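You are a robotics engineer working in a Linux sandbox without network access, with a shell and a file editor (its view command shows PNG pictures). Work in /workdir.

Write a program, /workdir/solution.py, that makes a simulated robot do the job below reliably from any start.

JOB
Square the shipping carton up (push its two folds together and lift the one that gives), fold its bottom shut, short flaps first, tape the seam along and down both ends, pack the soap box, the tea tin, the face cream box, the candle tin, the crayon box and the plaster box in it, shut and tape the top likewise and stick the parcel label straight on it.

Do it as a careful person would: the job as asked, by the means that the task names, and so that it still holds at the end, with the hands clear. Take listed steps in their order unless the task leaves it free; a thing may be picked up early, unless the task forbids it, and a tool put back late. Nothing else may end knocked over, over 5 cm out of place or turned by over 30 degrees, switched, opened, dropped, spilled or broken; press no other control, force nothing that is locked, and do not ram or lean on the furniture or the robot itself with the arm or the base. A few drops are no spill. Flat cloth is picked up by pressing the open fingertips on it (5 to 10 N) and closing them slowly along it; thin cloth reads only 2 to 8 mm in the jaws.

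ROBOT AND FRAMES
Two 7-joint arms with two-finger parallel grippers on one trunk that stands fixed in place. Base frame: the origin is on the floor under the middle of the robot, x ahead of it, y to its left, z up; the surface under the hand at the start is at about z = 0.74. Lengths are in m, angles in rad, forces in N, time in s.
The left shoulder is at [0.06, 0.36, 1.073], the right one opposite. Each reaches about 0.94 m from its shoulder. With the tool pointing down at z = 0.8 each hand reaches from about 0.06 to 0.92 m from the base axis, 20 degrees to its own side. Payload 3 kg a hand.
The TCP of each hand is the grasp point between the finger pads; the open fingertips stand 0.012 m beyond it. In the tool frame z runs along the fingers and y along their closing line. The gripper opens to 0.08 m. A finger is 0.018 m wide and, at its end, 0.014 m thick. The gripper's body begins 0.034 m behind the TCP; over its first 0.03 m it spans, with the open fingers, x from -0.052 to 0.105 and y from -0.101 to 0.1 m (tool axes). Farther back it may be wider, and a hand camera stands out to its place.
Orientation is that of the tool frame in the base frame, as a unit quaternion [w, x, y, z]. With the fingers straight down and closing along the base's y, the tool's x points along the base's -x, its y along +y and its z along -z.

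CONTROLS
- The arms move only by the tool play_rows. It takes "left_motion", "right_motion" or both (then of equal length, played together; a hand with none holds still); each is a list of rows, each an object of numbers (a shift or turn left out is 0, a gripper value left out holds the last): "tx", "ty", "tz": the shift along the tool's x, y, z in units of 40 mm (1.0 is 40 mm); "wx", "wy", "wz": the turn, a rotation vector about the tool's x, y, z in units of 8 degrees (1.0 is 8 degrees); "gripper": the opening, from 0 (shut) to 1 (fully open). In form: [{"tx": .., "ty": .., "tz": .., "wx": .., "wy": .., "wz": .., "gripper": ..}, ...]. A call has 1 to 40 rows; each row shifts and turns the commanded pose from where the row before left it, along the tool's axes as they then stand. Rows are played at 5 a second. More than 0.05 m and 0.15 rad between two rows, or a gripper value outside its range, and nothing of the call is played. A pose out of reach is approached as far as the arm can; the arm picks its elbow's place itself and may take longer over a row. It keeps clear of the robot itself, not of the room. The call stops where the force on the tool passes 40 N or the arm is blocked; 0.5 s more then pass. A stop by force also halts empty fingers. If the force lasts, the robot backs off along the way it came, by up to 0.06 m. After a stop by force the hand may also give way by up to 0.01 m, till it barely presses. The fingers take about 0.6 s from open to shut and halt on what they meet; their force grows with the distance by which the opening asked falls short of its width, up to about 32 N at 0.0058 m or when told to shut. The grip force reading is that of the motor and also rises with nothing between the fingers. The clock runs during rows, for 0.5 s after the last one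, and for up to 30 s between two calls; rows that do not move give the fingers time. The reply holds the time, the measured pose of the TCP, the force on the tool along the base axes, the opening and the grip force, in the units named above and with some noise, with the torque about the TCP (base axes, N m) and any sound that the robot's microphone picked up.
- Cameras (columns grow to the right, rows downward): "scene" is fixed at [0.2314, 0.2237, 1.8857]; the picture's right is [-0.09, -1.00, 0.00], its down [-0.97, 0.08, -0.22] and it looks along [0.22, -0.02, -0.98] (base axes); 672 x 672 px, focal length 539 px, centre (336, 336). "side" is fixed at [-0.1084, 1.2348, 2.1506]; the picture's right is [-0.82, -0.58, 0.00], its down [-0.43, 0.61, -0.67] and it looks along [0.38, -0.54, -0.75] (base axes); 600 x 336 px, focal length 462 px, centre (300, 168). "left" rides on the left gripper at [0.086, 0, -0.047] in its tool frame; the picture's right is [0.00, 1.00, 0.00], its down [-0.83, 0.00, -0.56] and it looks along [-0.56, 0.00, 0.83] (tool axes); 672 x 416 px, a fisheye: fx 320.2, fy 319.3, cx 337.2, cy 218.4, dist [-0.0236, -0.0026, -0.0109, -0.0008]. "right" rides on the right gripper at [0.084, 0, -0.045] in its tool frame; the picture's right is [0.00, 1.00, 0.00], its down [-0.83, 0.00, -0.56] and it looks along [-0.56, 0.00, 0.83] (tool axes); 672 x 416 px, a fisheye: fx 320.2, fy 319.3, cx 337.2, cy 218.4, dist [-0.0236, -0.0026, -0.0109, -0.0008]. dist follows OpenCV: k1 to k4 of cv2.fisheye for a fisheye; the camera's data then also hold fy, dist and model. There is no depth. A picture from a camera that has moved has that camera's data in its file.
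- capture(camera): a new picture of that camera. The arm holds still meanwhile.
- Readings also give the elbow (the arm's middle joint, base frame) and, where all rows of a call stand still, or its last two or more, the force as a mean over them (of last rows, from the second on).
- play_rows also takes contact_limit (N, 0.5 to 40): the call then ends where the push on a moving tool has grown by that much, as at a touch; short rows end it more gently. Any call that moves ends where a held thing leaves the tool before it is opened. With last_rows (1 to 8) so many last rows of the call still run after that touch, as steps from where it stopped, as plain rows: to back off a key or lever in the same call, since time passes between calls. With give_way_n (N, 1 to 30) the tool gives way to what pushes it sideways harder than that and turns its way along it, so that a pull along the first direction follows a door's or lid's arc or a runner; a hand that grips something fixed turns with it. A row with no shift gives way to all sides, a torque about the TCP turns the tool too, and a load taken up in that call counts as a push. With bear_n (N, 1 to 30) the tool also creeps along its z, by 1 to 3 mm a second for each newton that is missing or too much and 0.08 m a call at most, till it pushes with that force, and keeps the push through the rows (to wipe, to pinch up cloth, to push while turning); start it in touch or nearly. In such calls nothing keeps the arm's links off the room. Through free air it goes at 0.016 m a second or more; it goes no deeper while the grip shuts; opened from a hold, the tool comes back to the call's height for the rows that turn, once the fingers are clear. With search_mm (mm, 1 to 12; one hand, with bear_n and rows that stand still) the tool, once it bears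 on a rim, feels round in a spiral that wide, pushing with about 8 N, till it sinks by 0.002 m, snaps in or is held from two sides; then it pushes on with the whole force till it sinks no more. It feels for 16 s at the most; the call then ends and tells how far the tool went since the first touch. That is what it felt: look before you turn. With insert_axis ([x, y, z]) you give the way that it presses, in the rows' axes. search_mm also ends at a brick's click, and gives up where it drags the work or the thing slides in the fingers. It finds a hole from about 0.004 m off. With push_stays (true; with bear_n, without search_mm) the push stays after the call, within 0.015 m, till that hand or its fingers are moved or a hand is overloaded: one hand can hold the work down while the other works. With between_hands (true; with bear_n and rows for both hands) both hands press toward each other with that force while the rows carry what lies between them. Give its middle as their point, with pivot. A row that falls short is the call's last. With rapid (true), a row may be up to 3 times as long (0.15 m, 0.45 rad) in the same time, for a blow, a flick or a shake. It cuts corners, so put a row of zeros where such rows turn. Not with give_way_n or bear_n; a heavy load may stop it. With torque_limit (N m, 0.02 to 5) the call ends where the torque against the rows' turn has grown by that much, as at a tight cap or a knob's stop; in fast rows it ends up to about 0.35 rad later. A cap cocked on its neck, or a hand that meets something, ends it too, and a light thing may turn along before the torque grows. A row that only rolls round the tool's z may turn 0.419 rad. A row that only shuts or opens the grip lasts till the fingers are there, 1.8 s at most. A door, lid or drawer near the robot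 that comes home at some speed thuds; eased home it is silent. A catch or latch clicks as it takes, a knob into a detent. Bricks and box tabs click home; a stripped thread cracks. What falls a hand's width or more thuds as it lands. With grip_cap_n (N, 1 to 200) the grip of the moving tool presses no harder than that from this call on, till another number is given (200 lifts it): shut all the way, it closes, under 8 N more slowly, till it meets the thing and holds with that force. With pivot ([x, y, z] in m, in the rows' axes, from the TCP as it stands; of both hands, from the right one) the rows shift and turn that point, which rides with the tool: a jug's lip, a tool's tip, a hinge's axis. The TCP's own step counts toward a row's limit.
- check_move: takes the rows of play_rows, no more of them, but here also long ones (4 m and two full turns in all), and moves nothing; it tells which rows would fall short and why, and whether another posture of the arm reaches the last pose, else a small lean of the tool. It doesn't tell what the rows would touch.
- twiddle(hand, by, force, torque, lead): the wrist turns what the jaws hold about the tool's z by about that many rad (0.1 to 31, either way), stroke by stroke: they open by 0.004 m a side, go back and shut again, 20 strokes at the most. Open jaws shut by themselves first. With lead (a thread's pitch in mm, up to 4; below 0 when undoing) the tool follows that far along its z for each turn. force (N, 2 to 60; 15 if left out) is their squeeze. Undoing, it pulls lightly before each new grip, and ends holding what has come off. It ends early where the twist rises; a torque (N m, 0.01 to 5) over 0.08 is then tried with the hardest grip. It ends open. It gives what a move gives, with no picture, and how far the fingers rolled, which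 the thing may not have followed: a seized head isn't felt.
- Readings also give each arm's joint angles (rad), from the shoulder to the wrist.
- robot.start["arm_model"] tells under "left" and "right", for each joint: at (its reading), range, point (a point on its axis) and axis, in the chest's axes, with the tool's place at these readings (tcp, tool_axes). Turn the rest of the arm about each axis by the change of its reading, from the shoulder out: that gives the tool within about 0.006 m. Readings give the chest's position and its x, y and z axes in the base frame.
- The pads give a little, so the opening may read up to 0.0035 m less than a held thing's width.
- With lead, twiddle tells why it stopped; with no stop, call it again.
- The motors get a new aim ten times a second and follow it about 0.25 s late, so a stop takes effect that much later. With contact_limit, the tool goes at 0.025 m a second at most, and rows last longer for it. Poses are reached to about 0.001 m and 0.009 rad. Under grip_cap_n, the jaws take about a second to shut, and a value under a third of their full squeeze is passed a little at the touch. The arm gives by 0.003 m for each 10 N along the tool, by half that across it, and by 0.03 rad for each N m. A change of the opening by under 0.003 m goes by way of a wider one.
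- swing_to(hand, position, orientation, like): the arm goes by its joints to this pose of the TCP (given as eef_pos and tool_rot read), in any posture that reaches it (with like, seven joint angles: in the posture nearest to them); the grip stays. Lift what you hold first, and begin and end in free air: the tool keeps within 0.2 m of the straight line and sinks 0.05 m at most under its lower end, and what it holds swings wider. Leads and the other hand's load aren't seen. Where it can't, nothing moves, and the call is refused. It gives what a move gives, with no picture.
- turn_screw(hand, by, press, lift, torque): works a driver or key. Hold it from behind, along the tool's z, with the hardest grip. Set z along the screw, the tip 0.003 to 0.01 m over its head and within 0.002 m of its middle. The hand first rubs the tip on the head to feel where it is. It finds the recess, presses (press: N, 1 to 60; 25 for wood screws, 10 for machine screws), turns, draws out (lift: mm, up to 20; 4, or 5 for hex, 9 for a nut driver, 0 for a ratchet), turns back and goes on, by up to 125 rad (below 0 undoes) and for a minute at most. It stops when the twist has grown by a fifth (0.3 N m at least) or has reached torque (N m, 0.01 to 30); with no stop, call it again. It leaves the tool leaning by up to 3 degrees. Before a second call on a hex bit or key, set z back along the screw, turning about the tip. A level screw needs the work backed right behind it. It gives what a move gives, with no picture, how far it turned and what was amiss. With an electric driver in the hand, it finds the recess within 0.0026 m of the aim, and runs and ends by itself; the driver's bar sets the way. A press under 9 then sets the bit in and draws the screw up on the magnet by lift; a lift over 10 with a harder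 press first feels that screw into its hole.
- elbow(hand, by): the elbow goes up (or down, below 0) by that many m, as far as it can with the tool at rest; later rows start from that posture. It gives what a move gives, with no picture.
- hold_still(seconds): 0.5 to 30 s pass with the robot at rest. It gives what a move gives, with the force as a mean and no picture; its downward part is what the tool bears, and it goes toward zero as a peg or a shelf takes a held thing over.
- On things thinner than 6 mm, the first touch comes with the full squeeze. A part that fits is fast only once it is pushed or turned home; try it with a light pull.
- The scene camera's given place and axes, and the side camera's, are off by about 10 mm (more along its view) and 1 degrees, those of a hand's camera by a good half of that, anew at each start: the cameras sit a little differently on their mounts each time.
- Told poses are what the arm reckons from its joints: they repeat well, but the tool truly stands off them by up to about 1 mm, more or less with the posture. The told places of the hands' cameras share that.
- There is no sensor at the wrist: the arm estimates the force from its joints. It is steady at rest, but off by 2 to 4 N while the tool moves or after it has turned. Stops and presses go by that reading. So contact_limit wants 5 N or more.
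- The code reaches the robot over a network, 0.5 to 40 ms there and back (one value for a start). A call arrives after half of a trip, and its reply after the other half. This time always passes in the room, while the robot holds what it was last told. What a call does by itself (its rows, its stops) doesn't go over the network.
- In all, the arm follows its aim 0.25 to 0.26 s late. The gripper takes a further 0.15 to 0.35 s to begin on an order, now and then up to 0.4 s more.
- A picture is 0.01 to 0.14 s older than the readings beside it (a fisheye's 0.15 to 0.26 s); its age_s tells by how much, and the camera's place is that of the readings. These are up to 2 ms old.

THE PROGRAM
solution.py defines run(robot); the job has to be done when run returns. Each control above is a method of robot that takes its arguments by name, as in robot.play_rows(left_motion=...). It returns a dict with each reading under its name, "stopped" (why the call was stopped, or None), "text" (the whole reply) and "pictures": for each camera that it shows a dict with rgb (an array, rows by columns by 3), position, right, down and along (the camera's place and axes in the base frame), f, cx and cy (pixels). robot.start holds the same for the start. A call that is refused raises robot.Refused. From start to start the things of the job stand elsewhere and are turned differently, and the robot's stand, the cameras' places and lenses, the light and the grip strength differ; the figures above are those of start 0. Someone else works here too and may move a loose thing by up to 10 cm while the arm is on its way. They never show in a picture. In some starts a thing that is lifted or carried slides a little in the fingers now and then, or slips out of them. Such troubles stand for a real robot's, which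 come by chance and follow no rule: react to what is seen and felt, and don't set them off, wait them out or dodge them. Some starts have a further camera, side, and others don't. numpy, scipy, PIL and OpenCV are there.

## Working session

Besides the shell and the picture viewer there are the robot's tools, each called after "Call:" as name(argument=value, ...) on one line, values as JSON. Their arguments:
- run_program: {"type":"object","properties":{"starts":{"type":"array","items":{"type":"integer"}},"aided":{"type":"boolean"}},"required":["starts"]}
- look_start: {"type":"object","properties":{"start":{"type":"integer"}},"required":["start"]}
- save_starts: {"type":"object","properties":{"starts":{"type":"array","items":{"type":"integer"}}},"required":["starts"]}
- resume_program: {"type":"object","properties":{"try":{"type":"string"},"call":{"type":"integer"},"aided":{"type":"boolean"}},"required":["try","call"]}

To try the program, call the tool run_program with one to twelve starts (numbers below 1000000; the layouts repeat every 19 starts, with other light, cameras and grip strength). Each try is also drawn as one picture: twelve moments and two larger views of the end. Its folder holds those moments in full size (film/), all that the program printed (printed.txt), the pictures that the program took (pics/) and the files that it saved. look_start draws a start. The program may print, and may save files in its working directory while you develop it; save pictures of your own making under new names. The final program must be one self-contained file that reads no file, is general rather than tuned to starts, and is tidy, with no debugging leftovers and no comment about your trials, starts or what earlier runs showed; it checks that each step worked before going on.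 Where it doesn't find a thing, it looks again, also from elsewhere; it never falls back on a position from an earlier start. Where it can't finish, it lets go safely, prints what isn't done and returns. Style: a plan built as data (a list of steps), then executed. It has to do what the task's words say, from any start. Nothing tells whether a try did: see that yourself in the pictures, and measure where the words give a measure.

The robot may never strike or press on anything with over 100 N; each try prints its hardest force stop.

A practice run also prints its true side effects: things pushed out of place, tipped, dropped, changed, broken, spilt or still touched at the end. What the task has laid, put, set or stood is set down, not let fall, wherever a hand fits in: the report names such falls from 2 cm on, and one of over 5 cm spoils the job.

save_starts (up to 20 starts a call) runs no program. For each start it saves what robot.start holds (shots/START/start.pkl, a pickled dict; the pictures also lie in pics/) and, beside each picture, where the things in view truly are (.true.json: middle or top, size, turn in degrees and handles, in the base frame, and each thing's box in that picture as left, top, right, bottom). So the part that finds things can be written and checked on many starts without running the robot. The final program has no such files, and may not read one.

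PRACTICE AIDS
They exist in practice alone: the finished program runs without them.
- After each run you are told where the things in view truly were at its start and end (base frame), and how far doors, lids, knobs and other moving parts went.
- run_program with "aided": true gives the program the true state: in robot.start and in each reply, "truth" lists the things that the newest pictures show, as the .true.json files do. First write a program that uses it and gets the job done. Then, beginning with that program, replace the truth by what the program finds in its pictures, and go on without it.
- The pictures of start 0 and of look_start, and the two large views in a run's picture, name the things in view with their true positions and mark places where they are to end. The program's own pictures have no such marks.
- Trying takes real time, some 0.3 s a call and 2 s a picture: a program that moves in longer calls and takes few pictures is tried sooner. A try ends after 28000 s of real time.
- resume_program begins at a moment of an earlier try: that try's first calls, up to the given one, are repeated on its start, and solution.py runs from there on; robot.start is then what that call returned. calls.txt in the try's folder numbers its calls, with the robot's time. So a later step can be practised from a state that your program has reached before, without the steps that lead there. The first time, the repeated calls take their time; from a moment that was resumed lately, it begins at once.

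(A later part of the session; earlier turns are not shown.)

```bash
cd /workdir; ls; wc -l src/*.py dev/*.py; cat build
```

```text
build
dev
pics
runs
shots
solution.py
src
start0
   190 src/a_base.py
   383 src/b_arm.py
   255 src/c_view.py
    77 src/d_find.py
    31 src/e_room.py
    18 src/f_eyes.py
   133 src/g_poses.py
   418 src/h_job.py
    59 dev/aid.py
    49 dev/cam.py
    50 dev/dry.py
    31 dev/e1.py
    32 dev/e10.py
    23 dev/e11.py
    24 dev/e12.py
    18 dev/e13.py
    17 dev/e14.py
    16 dev/e15.py
    26 dev/e16.py
    27 dev/e2.py
    37 dev/e3.py
    15 dev/e4.py
    22 dev/e5.py
    19 dev/e6.py
    28 dev/e7.py
    20 dev/e8.py
    41 dev/e9.py
    20 dev/exe.py
    43 dev/fake.py
   119 dev/kin.py
     9 dev/known.py
    19 dev/lay.py
   150 dev/lib0.py
     6 dev/load.py
    18 dev/mont.py
    33 dev/wrap.py
    78 dev/x1.py
  2554 total
#!/bin/bash
# build [dev parts...] -> solution.py
cd /workdir; cat src/*.py "$@" > solution.py; python3 -m py_compile solution.py && rm -rf __pycache__ && wc -l solution.py
```

```bash
cd /workdir; cat src/a_base.py src/b_arm.py
```

```text
"""Sets up a flat shipping carton, tapes its bottom, packs it, tapes its top and labels it.

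The file has four parts: geometry, motion (Arm, Rig), sight (View, Eyes) and the job, whose
steps are listed in PLAN at the end.  Poses are 4 x 4 matrices in the base frame, lengths are
in metres, and angles are in degrees except for joint angles.
"""
import itertools
import math
from collections import namedtuple

import cv2
import numpy as np
from scipy.ndimage import maximum_filter1d
from scipy.optimize import least_squares
from scipy.spatial.transform import Rotation

# ---------------------------------------------------------------------------- geometry

X, Y, Z = np.eye(3)
HANDS = ("left", "right")
inv, norm = np.linalg.inv, np.linalg.norm


class Trouble(Exception):
    """A step did not come out as it should."""


def vec(*values):
    return np.array(values, float)


def unit(v):
    return v / norm(v, axis=-1, keepdims=True)


def sin(angle):
    return np.sin(np.radians(angle))


def cos(angle):
    return np.cos(np.radians(angle))


def pose(position=(0, 0, 0), rotation=np.eye(3)):
    matrix = np.eye(4)
    matrix[:3, :3], matrix[:3, 3] = rotation, position
    return matrix


def shift(x=0.0, y=0.0, z=0.0):
    return pose((x, y, z))


def lifted(frame, by):
    return shift(z=by) @ frame


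def turn(axis, angle):
    return pose(rotation=cv2.Rodrigues(axis * math.radians(angle))[0])


def level(x, y, z, yaw):
    """An upright frame, turned about the vertical."""
    return shift(x, y, z) @ turn(Z, yaw)


def axes(z, x):
    """The frame with this z axis whose x axis lies nearest to x."""
    z = unit(z)
    x = unit(x - z * (x @ z))
    return pose(rotation=np.column_stack([x, np.cross(z, x), z]))


def yaw_of(frame):
    return math.degrees(math.atan2(frame[1, 0], frame[0, 0]))


def wrap(angle, period=360):
    return (angle + period / 2) % period - period / 2


def apply(frame, points):
    return np.asarray(points) @ frame[:3, :3].T + frame[:3, 3]


def apart(a, b):
    """The distance and the angle between two poses."""
    cosine = (np.trace(a[:3, :3].T @ b[:3, :3]) - 1) / 2
    return norm(a[:3, 3] - b[:3, 3]), math.degrees(math.acos(np.clip(cosine, -1, 1)))


def between(a, b, share):
    swing = Rotation.from_matrix(a[:3, :3].T @ b[:3, :3]).as_rotvec()
    return pose(a[:3, 3] + share * (b[:3, 3] - a[:3, 3]),
                a[:3, :3] @ Rotation.from_rotvec(swing * share).as_matrix())


def sweep(start, end, step):
    """Evenly spaced values from start to end, no farther apart than step."""
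    return np.linspace(start, end, math.ceil(abs(end - start) / step) + 1)


class Box:
    """A solid between two corners of a frame."""

    def __init__(self, frame, low, high):
        low, high = vec(*low), vec(*high)
        self.frame, self.half = frame @ pose((low + high) / 2), np.abs(high - low) / 2

    def local(self, points):
        return (points - self.frame[:3, 3]) @ self.frame[:3, :3]

    def distance(self, points):
        beyond = np.abs(self.local(points)) - self.half
        return norm(np.maximum(beyond, 0), axis=-1) + np.minimum(beyond.max(-1), 0)

    def hides(self, eye, points):
        """Which of the points lie behind this box, as seen from the eye."""
        start, half = self.local(eye), np.maximum(self.half - 0.0012, 0.0002)
        way = self.local(points) - start + 1e-12
        a, b = (-half - start) / way, (half - start) / way
        enters, leaves = np.minimum(a, b).max(-1), np.maximum(a, b).min(-1)
        return (enters < leaves) & (enters < 1) & (leaves > 0)


class Drum(Box):
    """The upright cylinder inside a box."""

    def distance(self, points):
        local = self.local(points)
        beyond = np.stack([norm(local[..., :2], axis=-1), np.abs(local[..., 2])], -1) - self.half[1:]
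        return norm(np.maximum(beyond, 0), axis=-1) + np.minimum(beyond.max(-1), 0)


# ---------------------------------------------------------------------------- the things

TABLE = 0.74
TABLE_DEPTH, TABLE_WIDTH = 0.76, 1.2
TRAY_FLOOR = TABLE + 0.004

# The carton's inside.  Its frames have x along its length and y across it.
LENGTH, WIDTH, HEIGHT, CARD = 0.24, 0.17, 0.102, 0.0035
FLAT_TOP = 0.0125
LABEL_LENGTH, LABEL_WIDTH, FEEDER_TOP = 0.114, 0.076, TABLE + 0.075

# A pair of flaps: their outward direction, their hinges' distance from the middle and height
# over the rim, their length, half their width, and the place of the first of them in SIDES.
Flaps = namedtuple("Flaps", "out hinge height length half first")
SHORT = Flaps(X, (LENGTH + CARD) / 2, -0.004, 0.0815, 0.082, 0)
LONG = Flaps(Y, (WIDTH + CARD) / 2, 0.0, 0.085, 0.12, 2)
SIDES = ((SHORT, -1), (SHORT, 1), (LONG, -1), (LONG, 1))
UPRIGHT_RIM = TABLE + CARD / 2 + HEIGHT
UPTURNED_RIM = TABLE + LONG.length + HEIGHT
FLOOR = TABLE + 0.0075


class Carton(namedtuple("Carton", "frame skew upper lower")):
    """The opened carton: the middle of its upper rim, how far it is out of square, and how far
    the upper and lower flaps are folded inward, in the order of SIDES."""

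    def panels(self):
        """Wall, upper and lower flap of each side: a frame on its hinge, half its width, its length."""
        across = vec(sin(self.skew), cos(self.skew), 0)
        for (flaps, side), upper, lower in zip(SIDES, self.upper, self.lower):
            out, along = (X, across) if flaps is SHORT else (across, -X)
            wall = self.frame @ pose(side * flaps.hinge * out + flaps.height * Z) @ axes(Z, side * along)
            foot = wall @ shift(z=-HEIGHT - 2 * flaps.height)
            yield foot, SHORT.hinge + LONG.hinge - flaps.hinge, HEIGHT + 2 * flaps.height
            yield wall @ turn(X, -upper), flaps.half, flaps.length
            yield foot @ turn(X, lower - 180), flaps.half, flaps.length

    def boxes(self):
        return [Box(frame, (-half, -CARD / 2, 0), (half, CARD / 2, length)) for frame, half, length in self.panels()]


# The tape gun's frame: the middle of its handle, x toward the roller, z up as it lies.
GUN_HEIGHT = TABLE + 0.029
ROLL, ROLL_RADIUS, CORE_RADIUS = vec(0.130, 0.026, 0.024), 0.054, 0.037
ROLLER, ROLLER_RADIUS = vec(0.235, -0.033, 0), 0.012
BLADE = vec(0.2255, -0.006, 0)

# What is packed; row and side give its place along and across the carton.
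Item = namedtuple("Item", "name colour size round row side")
SOAP = Item("soap box", "yellow", (0.075, 0.048, 0.028), False, -1, -1)
TEA = Item("tea tin", "green", (0.050, 0.050, 0.042), True, 1, 1)
CREAM = Item("face cream box", "pink", (0.048, 0.048, 0.042), False, -1, 1)
CANDLE = Item("candle tin", "purple", (0.052, 0.052, 0.034), True, 0, 1)
CRAYONS = Item("crayon box", "orange", (0.078, 0.045, 0.020), False, 1, -1)
PLASTERS = Item("plaster box", "blue", (0.070, 0.044, 0.026), False, 0, -1)
ITEMS = (SOAP, TEA, CREAM, CANDLE, CRAYONS, PLASTERS)


# ---------------------------------------------------------------------------- motion

TIP, FINGER_WIDTH, FINGER, OPEN = 0.012, 0.018, 0.014, 0.08
DOWN = axes(-Z, -X)
ROW_TIME, TOP_SPEED, TOP_SPIN = 0.2, 0.24, 42


def other(hand):
    return HANDS[hand == "left"]


def beads(a, b, radius):
    """Balls (x, y, z, radius) in a row; the robot and its load are modelled by these."""
    count = int(norm(np.subtract(a, b)) / radius * 1.2) + 2
    return [(*centre, radius) for centre in np.linspace(a, b, count)]


def placed(frame, balls):
    return np.column_stack([apply(frame, balls[:, :3]), balls[:, 3]])


def clearance(balls, boxes):
    return np.min([(box.distance(balls[..., :3]) - balls[..., 3]).min(-1) for box in boxes], axis=0)


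def spacing(one, two):
    a, b = one[..., :, None, :], two[..., None, :, :]
    return (norm(a[..., :3] - b[..., :3], axis=-1) - a[..., 3] - b[..., 3]).min((-1, -2))


def hand_balls(opening=OPEN):
    fingers = [(0, side * (opening / 2 + y), z, radius) for side in (-1, 1)
               for y, z, radius in ((0.007, 0.002, 0.011), (0.016, -0.02, 0.013))]
    return np.array(fingers + beads((0, -0.08, -0.056), (0, 0.08, -0.056), 0.024)
                    + beads((0, -0.075, -0.08), (0, 0.075, -0.08), 0.031)
                    + [(-0.034, 0, -0.064, 0.024), (0.089, 0, -0.057, 0.017), (0.052, 0, -0.082, 0.014)])


def steps(start, path, speed=TOP_SPEED, spin=TOP_SPIN):
    """The poses, one for each row, that lead from start through the path."""
    return [between(a, b, share) for a, b in zip([start, *path], path)
            for share in np.linspace(0, 1, row_count(a, b, speed, spin) + 1)[1:]]


def row_count(a, b, speed, spin):
    distance, angle = apart(a, b)
    return max(1, math.ceil(max(distance / speed, angle / spin) / ROW_TIME - 1e-6))


class Arm:
    """A model of one arm, to foresee its joints.  Joints come as arrays of n postures by 7."""

    JOINTS = ((0, 0, 0), (0, 0, -90), (0, 0.316, 90), (0.0825, 0, 90),
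              (-0.0825, 0.384, -90), (0, 0, 90), (0.088, 0, 90), (0, 0.207, 0))
    EASY = vec(-0.5, 0, 2.2, 0, 1.2)
    LINKS = (beads((0, 0, -0.3), (0, 0, -0.05), 0.07),
             beads((0, 0, -0.07), (0, 0, 0.07), 0.06) + beads((0, -0.07, 0.03), (0, -0.16, 0), 0.06),
             beads((0, 0, -0.14), (0, 0, -0.07), 0.06) + beads((0.03, 0.03, -0.04), (0.08, 0.05, 0), 0.056),
             beads((0, 0, -0.06), (0, 0, 0.06), 0.056) + beads((-0.04, 0.04, 0.03), (-0.0825, 0.1, 0), 0.056),
             beads((0, 0, -0.28), (0, 0, -0.21), 0.056) + beads((0, 0.06, -0.17), (0, 0.085, -0.05), 0.032)
             + beads((0, 0.04, 0), (0, 0.08, 0), 0.05),
             beads((0, 0, -0.01), (0, 0, 0.015), 0.048) + beads((0.088, 0.04, 0), (0.088, -0.015, 0), 0.045),
             beads((0, 0, 0.03), (0, 0, 0.075), 0.043) + beads((0.03, 0.03, 0.082), (0.05, 0.05, 0.082), 0.024))

    def __init__(self, hand, model, chest):
        self.mirror = m = 1 if hand == "right" else -1
        self.signs = vec(m, 1, m, -1, m, -1, m)
        self.zeros = vec(0, 0, 0, 0, 0, 4, m, 4 - m) * math.pi / 4
        self.low, self.high = np.transpose(model["range"])
        self.shoulder = vec(*chest) + model["point"][0]
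        self.offsets = [turn(X, twist) @ shift(a, 0, d) for a, d, twist in self.JOINTS]
        self.shape = np.concatenate(self.LINKS)
        self.owner = [k for k, link in enumerate(self.LINKS) for _ in link]

    def frames(self, joints):
        angles = np.pad(joints * self.signs, ((0, 0), (0, 1))) + self.zeros
        spins = np.tile(np.eye(4), angles.shape + (1, 1))
        spins[..., 0, 0] = spins[..., 1, 1] = np.cos(angles)
        spins[..., 1, 0], spins[..., 0, 1] = np.sin(angles), -np.sin(angles)
        frame = pose(self.shoulder)
        for k, offset in enumerate(self.offsets):
            spins[:, k] = frame = frame @ offset @ spins[:, k]
        return spins

    def balls(self, joints, carried=np.zeros((0, 4))):
        """The links, and with them what is carried in the tool's frame."""
        shape = np.concatenate([self.shape, carried])
        frames = self.frames(joints)[:, self.owner + [7] * len(carried)]
        centres = np.einsum("nkij,kj->nki", frames[..., :3, :3], shape[:, :3]) + frames[..., :3, 3]
        return np.concatenate([centres, np.broadcast_to(shape[:, 3:], centres.shape[:2] + (1,))], -1)

    def margin(self, joints):
        return np.minimum(joints - self.low, self.high - joints).min(-1)

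    def follow(self, joints, path):
        """The joints along a path, when they move as little as they can, and the worst miss."""
        trail, miss = [], np.zeros(len(joints))
        for goal in path:
            for _ in range(3):
                frames = self.frames(joints)
                tool, spin = frames[:, 7], frames[:, :7, :3, 2] * self.signs[:, None]
                twist = goal[:3, :3] @ tool[:, :3, :3].transpose(0, 2, 1)
                twist = (twist - twist.transpose(0, 2, 1))[:, (2, 0, 1), (1, 2, 0)] / 2
                error = np.concatenate([goal[:3, 3] - tool[:, :3, 3], twist], 1)
                rates = np.concatenate([np.cross(spin, tool[:, None, :3, 3] - frames[:, :7, :3, 3]), spin], 2)
                for _ in range(2):
                    damped = rates.transpose(0, 2, 1) @ rates + 1e-4 * np.eye(6)
                    change = (rates @ np.linalg.solve(damped, error[..., None]))[..., 0]
                    rates[(joints + change < self.low) | (joints + change > self.high)] = 0
                change /= np.maximum(1, np.abs(change).max(1, keepdims=True) / 0.4)
                joints = np.clip(joints + change, self.low, self.high)
            miss = np.maximum(miss, norm(error, axis=1))
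            trail.append(joints)
        return np.array(trail), miss

    def postures(self, tool):
        """Postures all round the elbow's circle that put the tool at this pose."""
        m, z = self.mirror, tool[:3, 2]
        q7 = np.linspace(self.low[6], self.high[6], 400)
        x6 = -np.cos(q7)[:, None] * tool[:3, 0] + np.sin(m * q7)[:, None] * tool[:3, 1]
        wrist = tool[:3, 3] - 0.207 * z - 0.088 * x6 - self.shoulder
        span, way = norm(wrist, axis=1), unit(wrist)
        upper, fore = math.hypot(0.316, 0.0825), math.hypot(0.384, 0.0825)
        found = []
        with np.errstate(invalid="ignore"):
            at_wrist, at_shoulder = (np.arccos((a * a + span ** 2 - b * b) / (2 * a * span)) + math.asin(0.0825 / a)
                                     for a, b in ((fore, upper), (upper, fore)))
            aside, ahead = (way * x6).sum(1), way @ z
            for flip in (1, -1):
                q6 = np.arctan2(aside, ahead) + flip * np.arccos(np.cos(at_wrist) / np.hypot(aside, ahead))
                z5 = np.cos(q6)[:, None] * z + np.sin(q6)[:, None] * x6
                z4, z6 = unit(np.cross(way, z5)), np.cross(x6, z)
                z3 = np.cos(at_shoulder)[:, None] * way - np.sin(at_shoulder)[:, None] * np.cross(z4, way)
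                q5 = np.arctan2((np.cross(z4, z6) * z5).sum(1), (z4 * z6).sum(1))
                for lean in (1, -1):
                    q1 = np.arctan2(lean * z3[:, 1], lean * z3[:, 0])
                    z2 = np.column_stack([-np.sin(q1), np.cos(q1), 0 * q1])
                    q3 = np.arctan2((np.cross(z2, z4) * z3).sum(1), (z2 * z4).sum(1))
                    found.append(np.column_stack([m * q1, lean * np.arccos(z3[:, 2]), m * q3,
                                                  at_wrist + at_shoulder, m * q5, q6, q7]))
            found = np.concatenate(found)
            return found[(self.margin(found) > 0) & (np.abs(found[:, 2]) < 1.6)]


# How a hand gets somewhere: rows, swings to postures, more rows; the joints foreseen on the way
# and at each pose of the work that follows.
Way = namedtuple("Way", "strain before swings after trail work")


class Rig:
    """Moves the hands through poses given in the base frame."""

    def __init__(self, robot):
        self.robot, self.reply = robot, robot.start
        self.arms = {h: Arm(h, robot.start["arm_model"][h], robot.start["chest position"]) for h in HANDS}
        self.aim = {hand: self.tool(hand) for hand in HANDS}
        self.load = {hand: np.zeros((0, 4)) for hand in HANDS}
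        self.room = {"table": [Box(shift(z=TABLE), (-0.3, -1, -0.2), (1.3, 1.5, 0))]}
        self.heard = []

    def tool(self, hand):
        w, x, y, z = self.reply[hand + "_tool_rot"]
        return pose(self.reply[hand + "_eef_pos"], Rotation.from_quat([x, y, z, w]).as_matrix())

    def joints(self, hand):
        return np.array([self.reply[hand + "_joint angles"]])

    def force(self, hand):
        return vec(*self.reply[hand + "_force"])

    def opening(self, hand):
        return self.reply[hand + "_opening"]

    def boxes(self, but=()):
        return [box for name, boxes in self.room.items() if name not in but for box in boxes]

    def carried(self, hand):
        return np.concatenate([hand_balls(self.opening(hand)), self.load[hand]])

    def body(self, hand, joints=None):
        return self.arms[hand].balls(self.joints(hand) if joints is None else joints, self.carried(hand))

    def note(self, reply):
        self.reply = reply
        for text in reply["text"].splitlines():
            if text.startswith("heard:"):
                self.heard += text[6:].replace(",", " ").split()

    def wait(self, seconds=0.5):
        self.note(self.robot.hold_still(seconds=seconds))

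    def jaws(self, hand, opening):
        self.note(self.robot.play_rows(**{hand + "_motion": [{"gripper": min(opening / OPEN, 1)}]}))
        return self.opening(hand)

    def play(self, poses, jaws=None, **options):
        """Plays a row for each pose.  False if it ended at a touch that was asked for."""
        count = max(map(len, poses.values()))
        for first in range(0, count, 40):
            motions = {}
            for hand, path in poses.items():
                rows = motions[hand + "_motion"] = []
                for k in range(first, min(first + 40, count)):
                    goal = path[min(k, len(path) - 1)]
                    step, self.aim[hand] = inv(self.aim[hand]) @ goal, goal
                    values = np.r_[step[:3, 3] / 0.04, Rotation.from_matrix(step[:3, :3]).as_rotvec(True) / 8]
                    rows.append(dict(zip(("tx", "ty", "tz", "wx", "wy", "wz"), values.tolist())))
                    if jaws and hand in jaws:
                        rows[-1]["gripper"] = min(jaws[hand] / OPEN, 1)
            self.note(self.robot.play_rows(**motions, **options))
            short = any(apart(self.tool(hand), self.aim[hand])[0] > 0.025 for hand in poses)
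            if self.reply["stopped"] or short:
                self.aim.update({hand: self.tool(hand) for hand in poses})
                if "contact_limit" in options:
                    return False
                raise Trouble(self.reply["stopped"] or "an arm fell short of its aim")
        return True

    def go(self, left=None, right=None, speed=TOP_SPEED, spin=TOP_SPIN, jaws=None, **options):
        """Moves straight from pose to pose; two hands keep in step."""
        paths = {hand: list(np.reshape(path, (-1, 4, 4)))
                 for hand, path in zip(HANDS, (left, right)) if path is not None}
        poses = {hand: [self.aim[hand]] for hand in paths}
        for k in range(max(map(len, paths.values()))):
            legs = {hand: (poses[hand][-1], path[min(k, len(path) - 1)]) for hand, path in paths.items()}
            count = max(row_count(a, b, speed, spin) for a, b in legs.values())
            for hand, (a, b) in legs.items():
                poses[hand] += [between(a, b, (n + 1) / count) for n in range(count)]
        return self.play({hand: path[1:] for hand, path in poses.items()}, jaws, **options)

    def rise(self, *hands, by=0.06, **options):
        self.go(**{hand: shift(z=by) @ self.aim[hand] for hand in hands}, **options)

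    def reach(self, left=None, right=None, jaws=None):
        """Brings the hands through free air to where their paths begin, in postures that suit the paths."""
        paths = {hand: list(np.reshape(path, (-1, 4, 4)))
                 for hand, path in zip(HANDS, (left, right)) if path is not None}
        ways = {}
        for hand in [*paths, *paths][:2 * len(paths) - 1]:
            if hand not in ways or ways[other(hand)].strain > 0.1:
                work = ways[other(hand)].work if ways else None if len(paths) == 2 else self.joints(other(hand))
                ways[hand] = self.way(hand, paths[hand], len(paths) == 1, work)
        groups = [tuple(ways)]
        if len(ways) == 2:
            one, two = (self.body(hand, ways[hand].trail) for hand in HANDS)
            times = np.arange(max(len(one), len(two)))
            together = spacing(one[np.minimum(times, len(one) - 1)], two[np.minimum(times, len(two) - 1)])
            if together.min() < min(0.03, *together[[0, -1]]) - 0.005 or any(w.swings for w in ways.values()):
                left_first = min(spacing(one, two[0]).min(), spacing(one[-1], two).min())
                right_first = min(spacing(one[0], two).min(), spacing(one, two[-1]).min())
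                groups = [("left",), ("right",)][::1 if left_first > right_first else -1]
        for hand, way in ways.items():
            if way.strain > 0.6:
                raise Trouble(f"the {hand} arm finds no clear way")
        for group in groups:
            if any(ways[hand].before for hand in group):
                self.play({hand: ways[hand].before for hand in group}, jaws)
            for hand in group:
                for posture in ways[hand].swings:
                    self.swing(hand, posture)
                if ways[hand].after:
                    self.play({hand: ways[hand].after}, jaws)
        for hand, path in paths.items():
            if apart(self.tool(hand), path[0])[0] > 0.005:
                self.wait()
            if apart(self.tool(hand), path[0])[0] > 0.005:
                self.aim[hand] = self.tool(hand)
                self.go(**{hand: path[0]})

    def swing(self, hand, posture, splits=2):
        """Goes to a posture by the joints, in parts if it is too far for one swing."""
        goal = self.arms[hand].frames(posture[None])[0, 7]
        x, y, z, w = Rotation.from_matrix(goal[:3, :3]).as_quat().tolist()
        try:
            self.note(self.robot.swing_to(hand=hand, position=goal[:3, 3].tolist(), orientation=[w, x, y, z],
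                                          like=posture.tolist()))
        except self.robot.Refused as refusal:
            if not splits:
                raise Trouble(str(refusal)) from refusal
            self.swing(hand, (self.joints(hand)[0] + posture) / 2, splits - 1)
            self.swing(hand, posture, splits - 1)
        self.aim[hand] = self.tool(hand) if self.reply["stopped"] else goal
        if self.reply["stopped"]:
            raise Trouble(self.reply["stopped"])

    def strain(self, hand, trail, miss):
        """For each of n trails: 0 if it is followed well clear of the joints' ends and of the room."""
        arm = self.arms[hand]
        links = arm.balls(trail.reshape(-1, 7))[:, len(arm.LINKS[0]) + 4:]
        room = clearance(links, self.boxes(but=("carton",))).reshape(trail.shape[:2]).min(0)
        return (50 * np.maximum(miss - 0.002, 0) + np.maximum(0.1 - arm.margin(trail).min(0), 0)
                + 10 * np.maximum(0.02 - room, 0))

    def easiest(self, hand, paths, costs=None):
        """Of several paths, which may have costs of their own, the one that suits the arm best."""
        arm, best = self.arms[hand], (np.inf, None)
        costs = np.add(costs or 0, [apart(self.aim[hand], path[0])[1] / 3000 for path in paths])
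        for k in np.argsort(costs):
            ends = arm.postures(paths[k][0]) if costs[k] < best[0] else []
            if len(ends):
                trails = arm.follow(ends[::len(ends) // 20 + 1], steps(paths[k][0], paths[k]))
                best = min(best, (costs[k] + self.strain(hand, *trails).min(), k))
        if best[1] is None:
            raise Trouble(f"the {hand} arm does not reach")
        return paths[best[1]]

    def crowding(self, hand, balls, alone):
        """0 if the balls, given along a way, keep clear of the room and of a hand that stays."""
        gaps = [clearance(balls[:, -len(self.carried(hand)):], self.boxes())]
        if alone:
            gaps.append(spacing(balls, self.body(other(hand))[0]))
        return 10 * sum(max(min(0.025, *gap[[0, -1]]) - 0.003 - gap.min(), 0) for gap in gaps)

    def jostling(self, hand, work, other_work):
        """0 if, at work, each arm's links keep clear of the other arm and its hand."""
        if other_work is None:
            return 0
        times = np.arange(max(len(work), len(other_work)))
        one, two = (self.body(h, joints)[np.minimum(times, len(joints) - 1)]
                    for h, joints in ((hand, work), (other(hand), other_work)))
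        links = len(self.arms[hand].shape)
        gap = spacing(one[:, :links], two).min()
        if len(other_work) > 1:
            gap = min(gap, spacing(one, two[:, :links]).min())
        return min(10 * max(0.02 - gap, 0), 0.4)

    def way(self, hand, path, alone, other_work):
        """The plainest way to the path's beginning that leaves the arm fit for the path."""
        arm, start, goal, now = self.arms[hand], self.aim[hand], path[0], self.joints(hand)
        marks = np.cumsum([len(steps(a, [b])) for a, b in zip([goal, *path], path)])
        marks, path, best = marks - marks[-1] - 1, steps(goal, path), Way(np.inf, *[None] * 5)
        for route in self.routes(start, goal):
            rows = steps(start, route)
            sweeps = np.array([placed(row, self.carried(hand)) for row in [start, *rows]])
            if self.crowding(hand, sweeps, alone) > min(best.strain, 0.3):
                continue
            trail, miss = arm.follow(now, [start] + rows + path)
            there, work = trail[:len(rows) + 1, 0], trail[marks, 0]
            strain = (self.strain(hand, trail[len(rows) // 3:], miss)[0] + max(abs(there[-1, 2]) - 1.2, 0)
                      + self.crowding(hand, self.body(hand, there), alone) + self.jostling(hand, work, other_work))
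            if strain < best.strain - 0.01:
                best = Way(strain, rows, [], [], there, work)
            if strain < 0.03:
                return best
        for lift, tidy in itertools.product((0, 0.08, 0.16), (0, 0.6)):
            up, down = steps(start, [lifted(start, lift)]), steps(lifted(goal, lift), [goal])
            ends = arm.postures(lifted(goal, lift))
            if best.strain < 0.1 or not len(ends):
                continue
            ends, rising = ends[::len(ends) // 60 + 1], arm.follow(now, up)[0]
            trail, miss = arm.follow(ends, down + path)
            middles = (rising[-1] + ends) / 2
            middles[:, 1:6] += tidy * (Arm.EASY - middles[:, 1:6])
            swings = np.concatenate([np.linspace(rising[-1], middles, 8), np.linspace(middles, ends, 8)[1:]])
            strains = (self.strain(hand, np.concatenate([swings[3:], trail]), miss) + 0.03 + tidy / 30
                       + 0.02 * np.abs(trail[..., 2]).max(0) + 0.005 * norm(ends - now, axis=1))
            for k in np.argsort(strains)[:20]:
                if strains[k] < best.strain - 0.01:
                    there = np.concatenate([now, rising[:, 0], swings[:, k], trail[:len(down), k]])
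                    strain = (strains[k] + self.crowding(hand, self.body(hand, there), alone)
                              + self.jostling(hand, trail[marks, k], other_work))
                    if strain < best.strain - 0.01:
                        best = Way(strain, up if lift else [], [middles[k], ends[k]][not tidy:], down, there, trail[marks, k])
        if best.work is None:
            raise Trouble(f"the {hand} arm does not reach")
        return best

    @staticmethod
    def routes(start, goal):
        """Straight, then ever higher, then drawn in toward the robot; turning either way round."""
        spin = Rotation.from_matrix(goal[:3, :3] @ start[:3, :3].T).as_rotvec(True)[2]
        rounds = [0, -math.copysign(360, spin)][:1 + (abs(spin) > 50)]
        top = max(start[2, 3], goal[2, 3])
        for rise, draw in ((None, 0), (0, 0), (0.07, 0), (0.14, 0), (0.04, 0.12), (0.22, 0)):
            a, b = (end if rise is None else shift(z=top + rise - end[2, 3]) @ end for end in (start, goal))
            for extra in rounds:
                middle = [between(a, b, share) for share in (1 / 3, 2 / 3)]
                middle = [pose(m[:3, 3] - draw * X, turn(Z, extra * (k + 1) / 3)[:3, :3] @ m[:3, :3])
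                          for k, m in enumerate(middle) if extra or draw]
                route = [start, a, *middle, b, goal]
                yield [to for at, to in zip(route, route[1:]) if not np.allclose(at, to)] or [goal]
```

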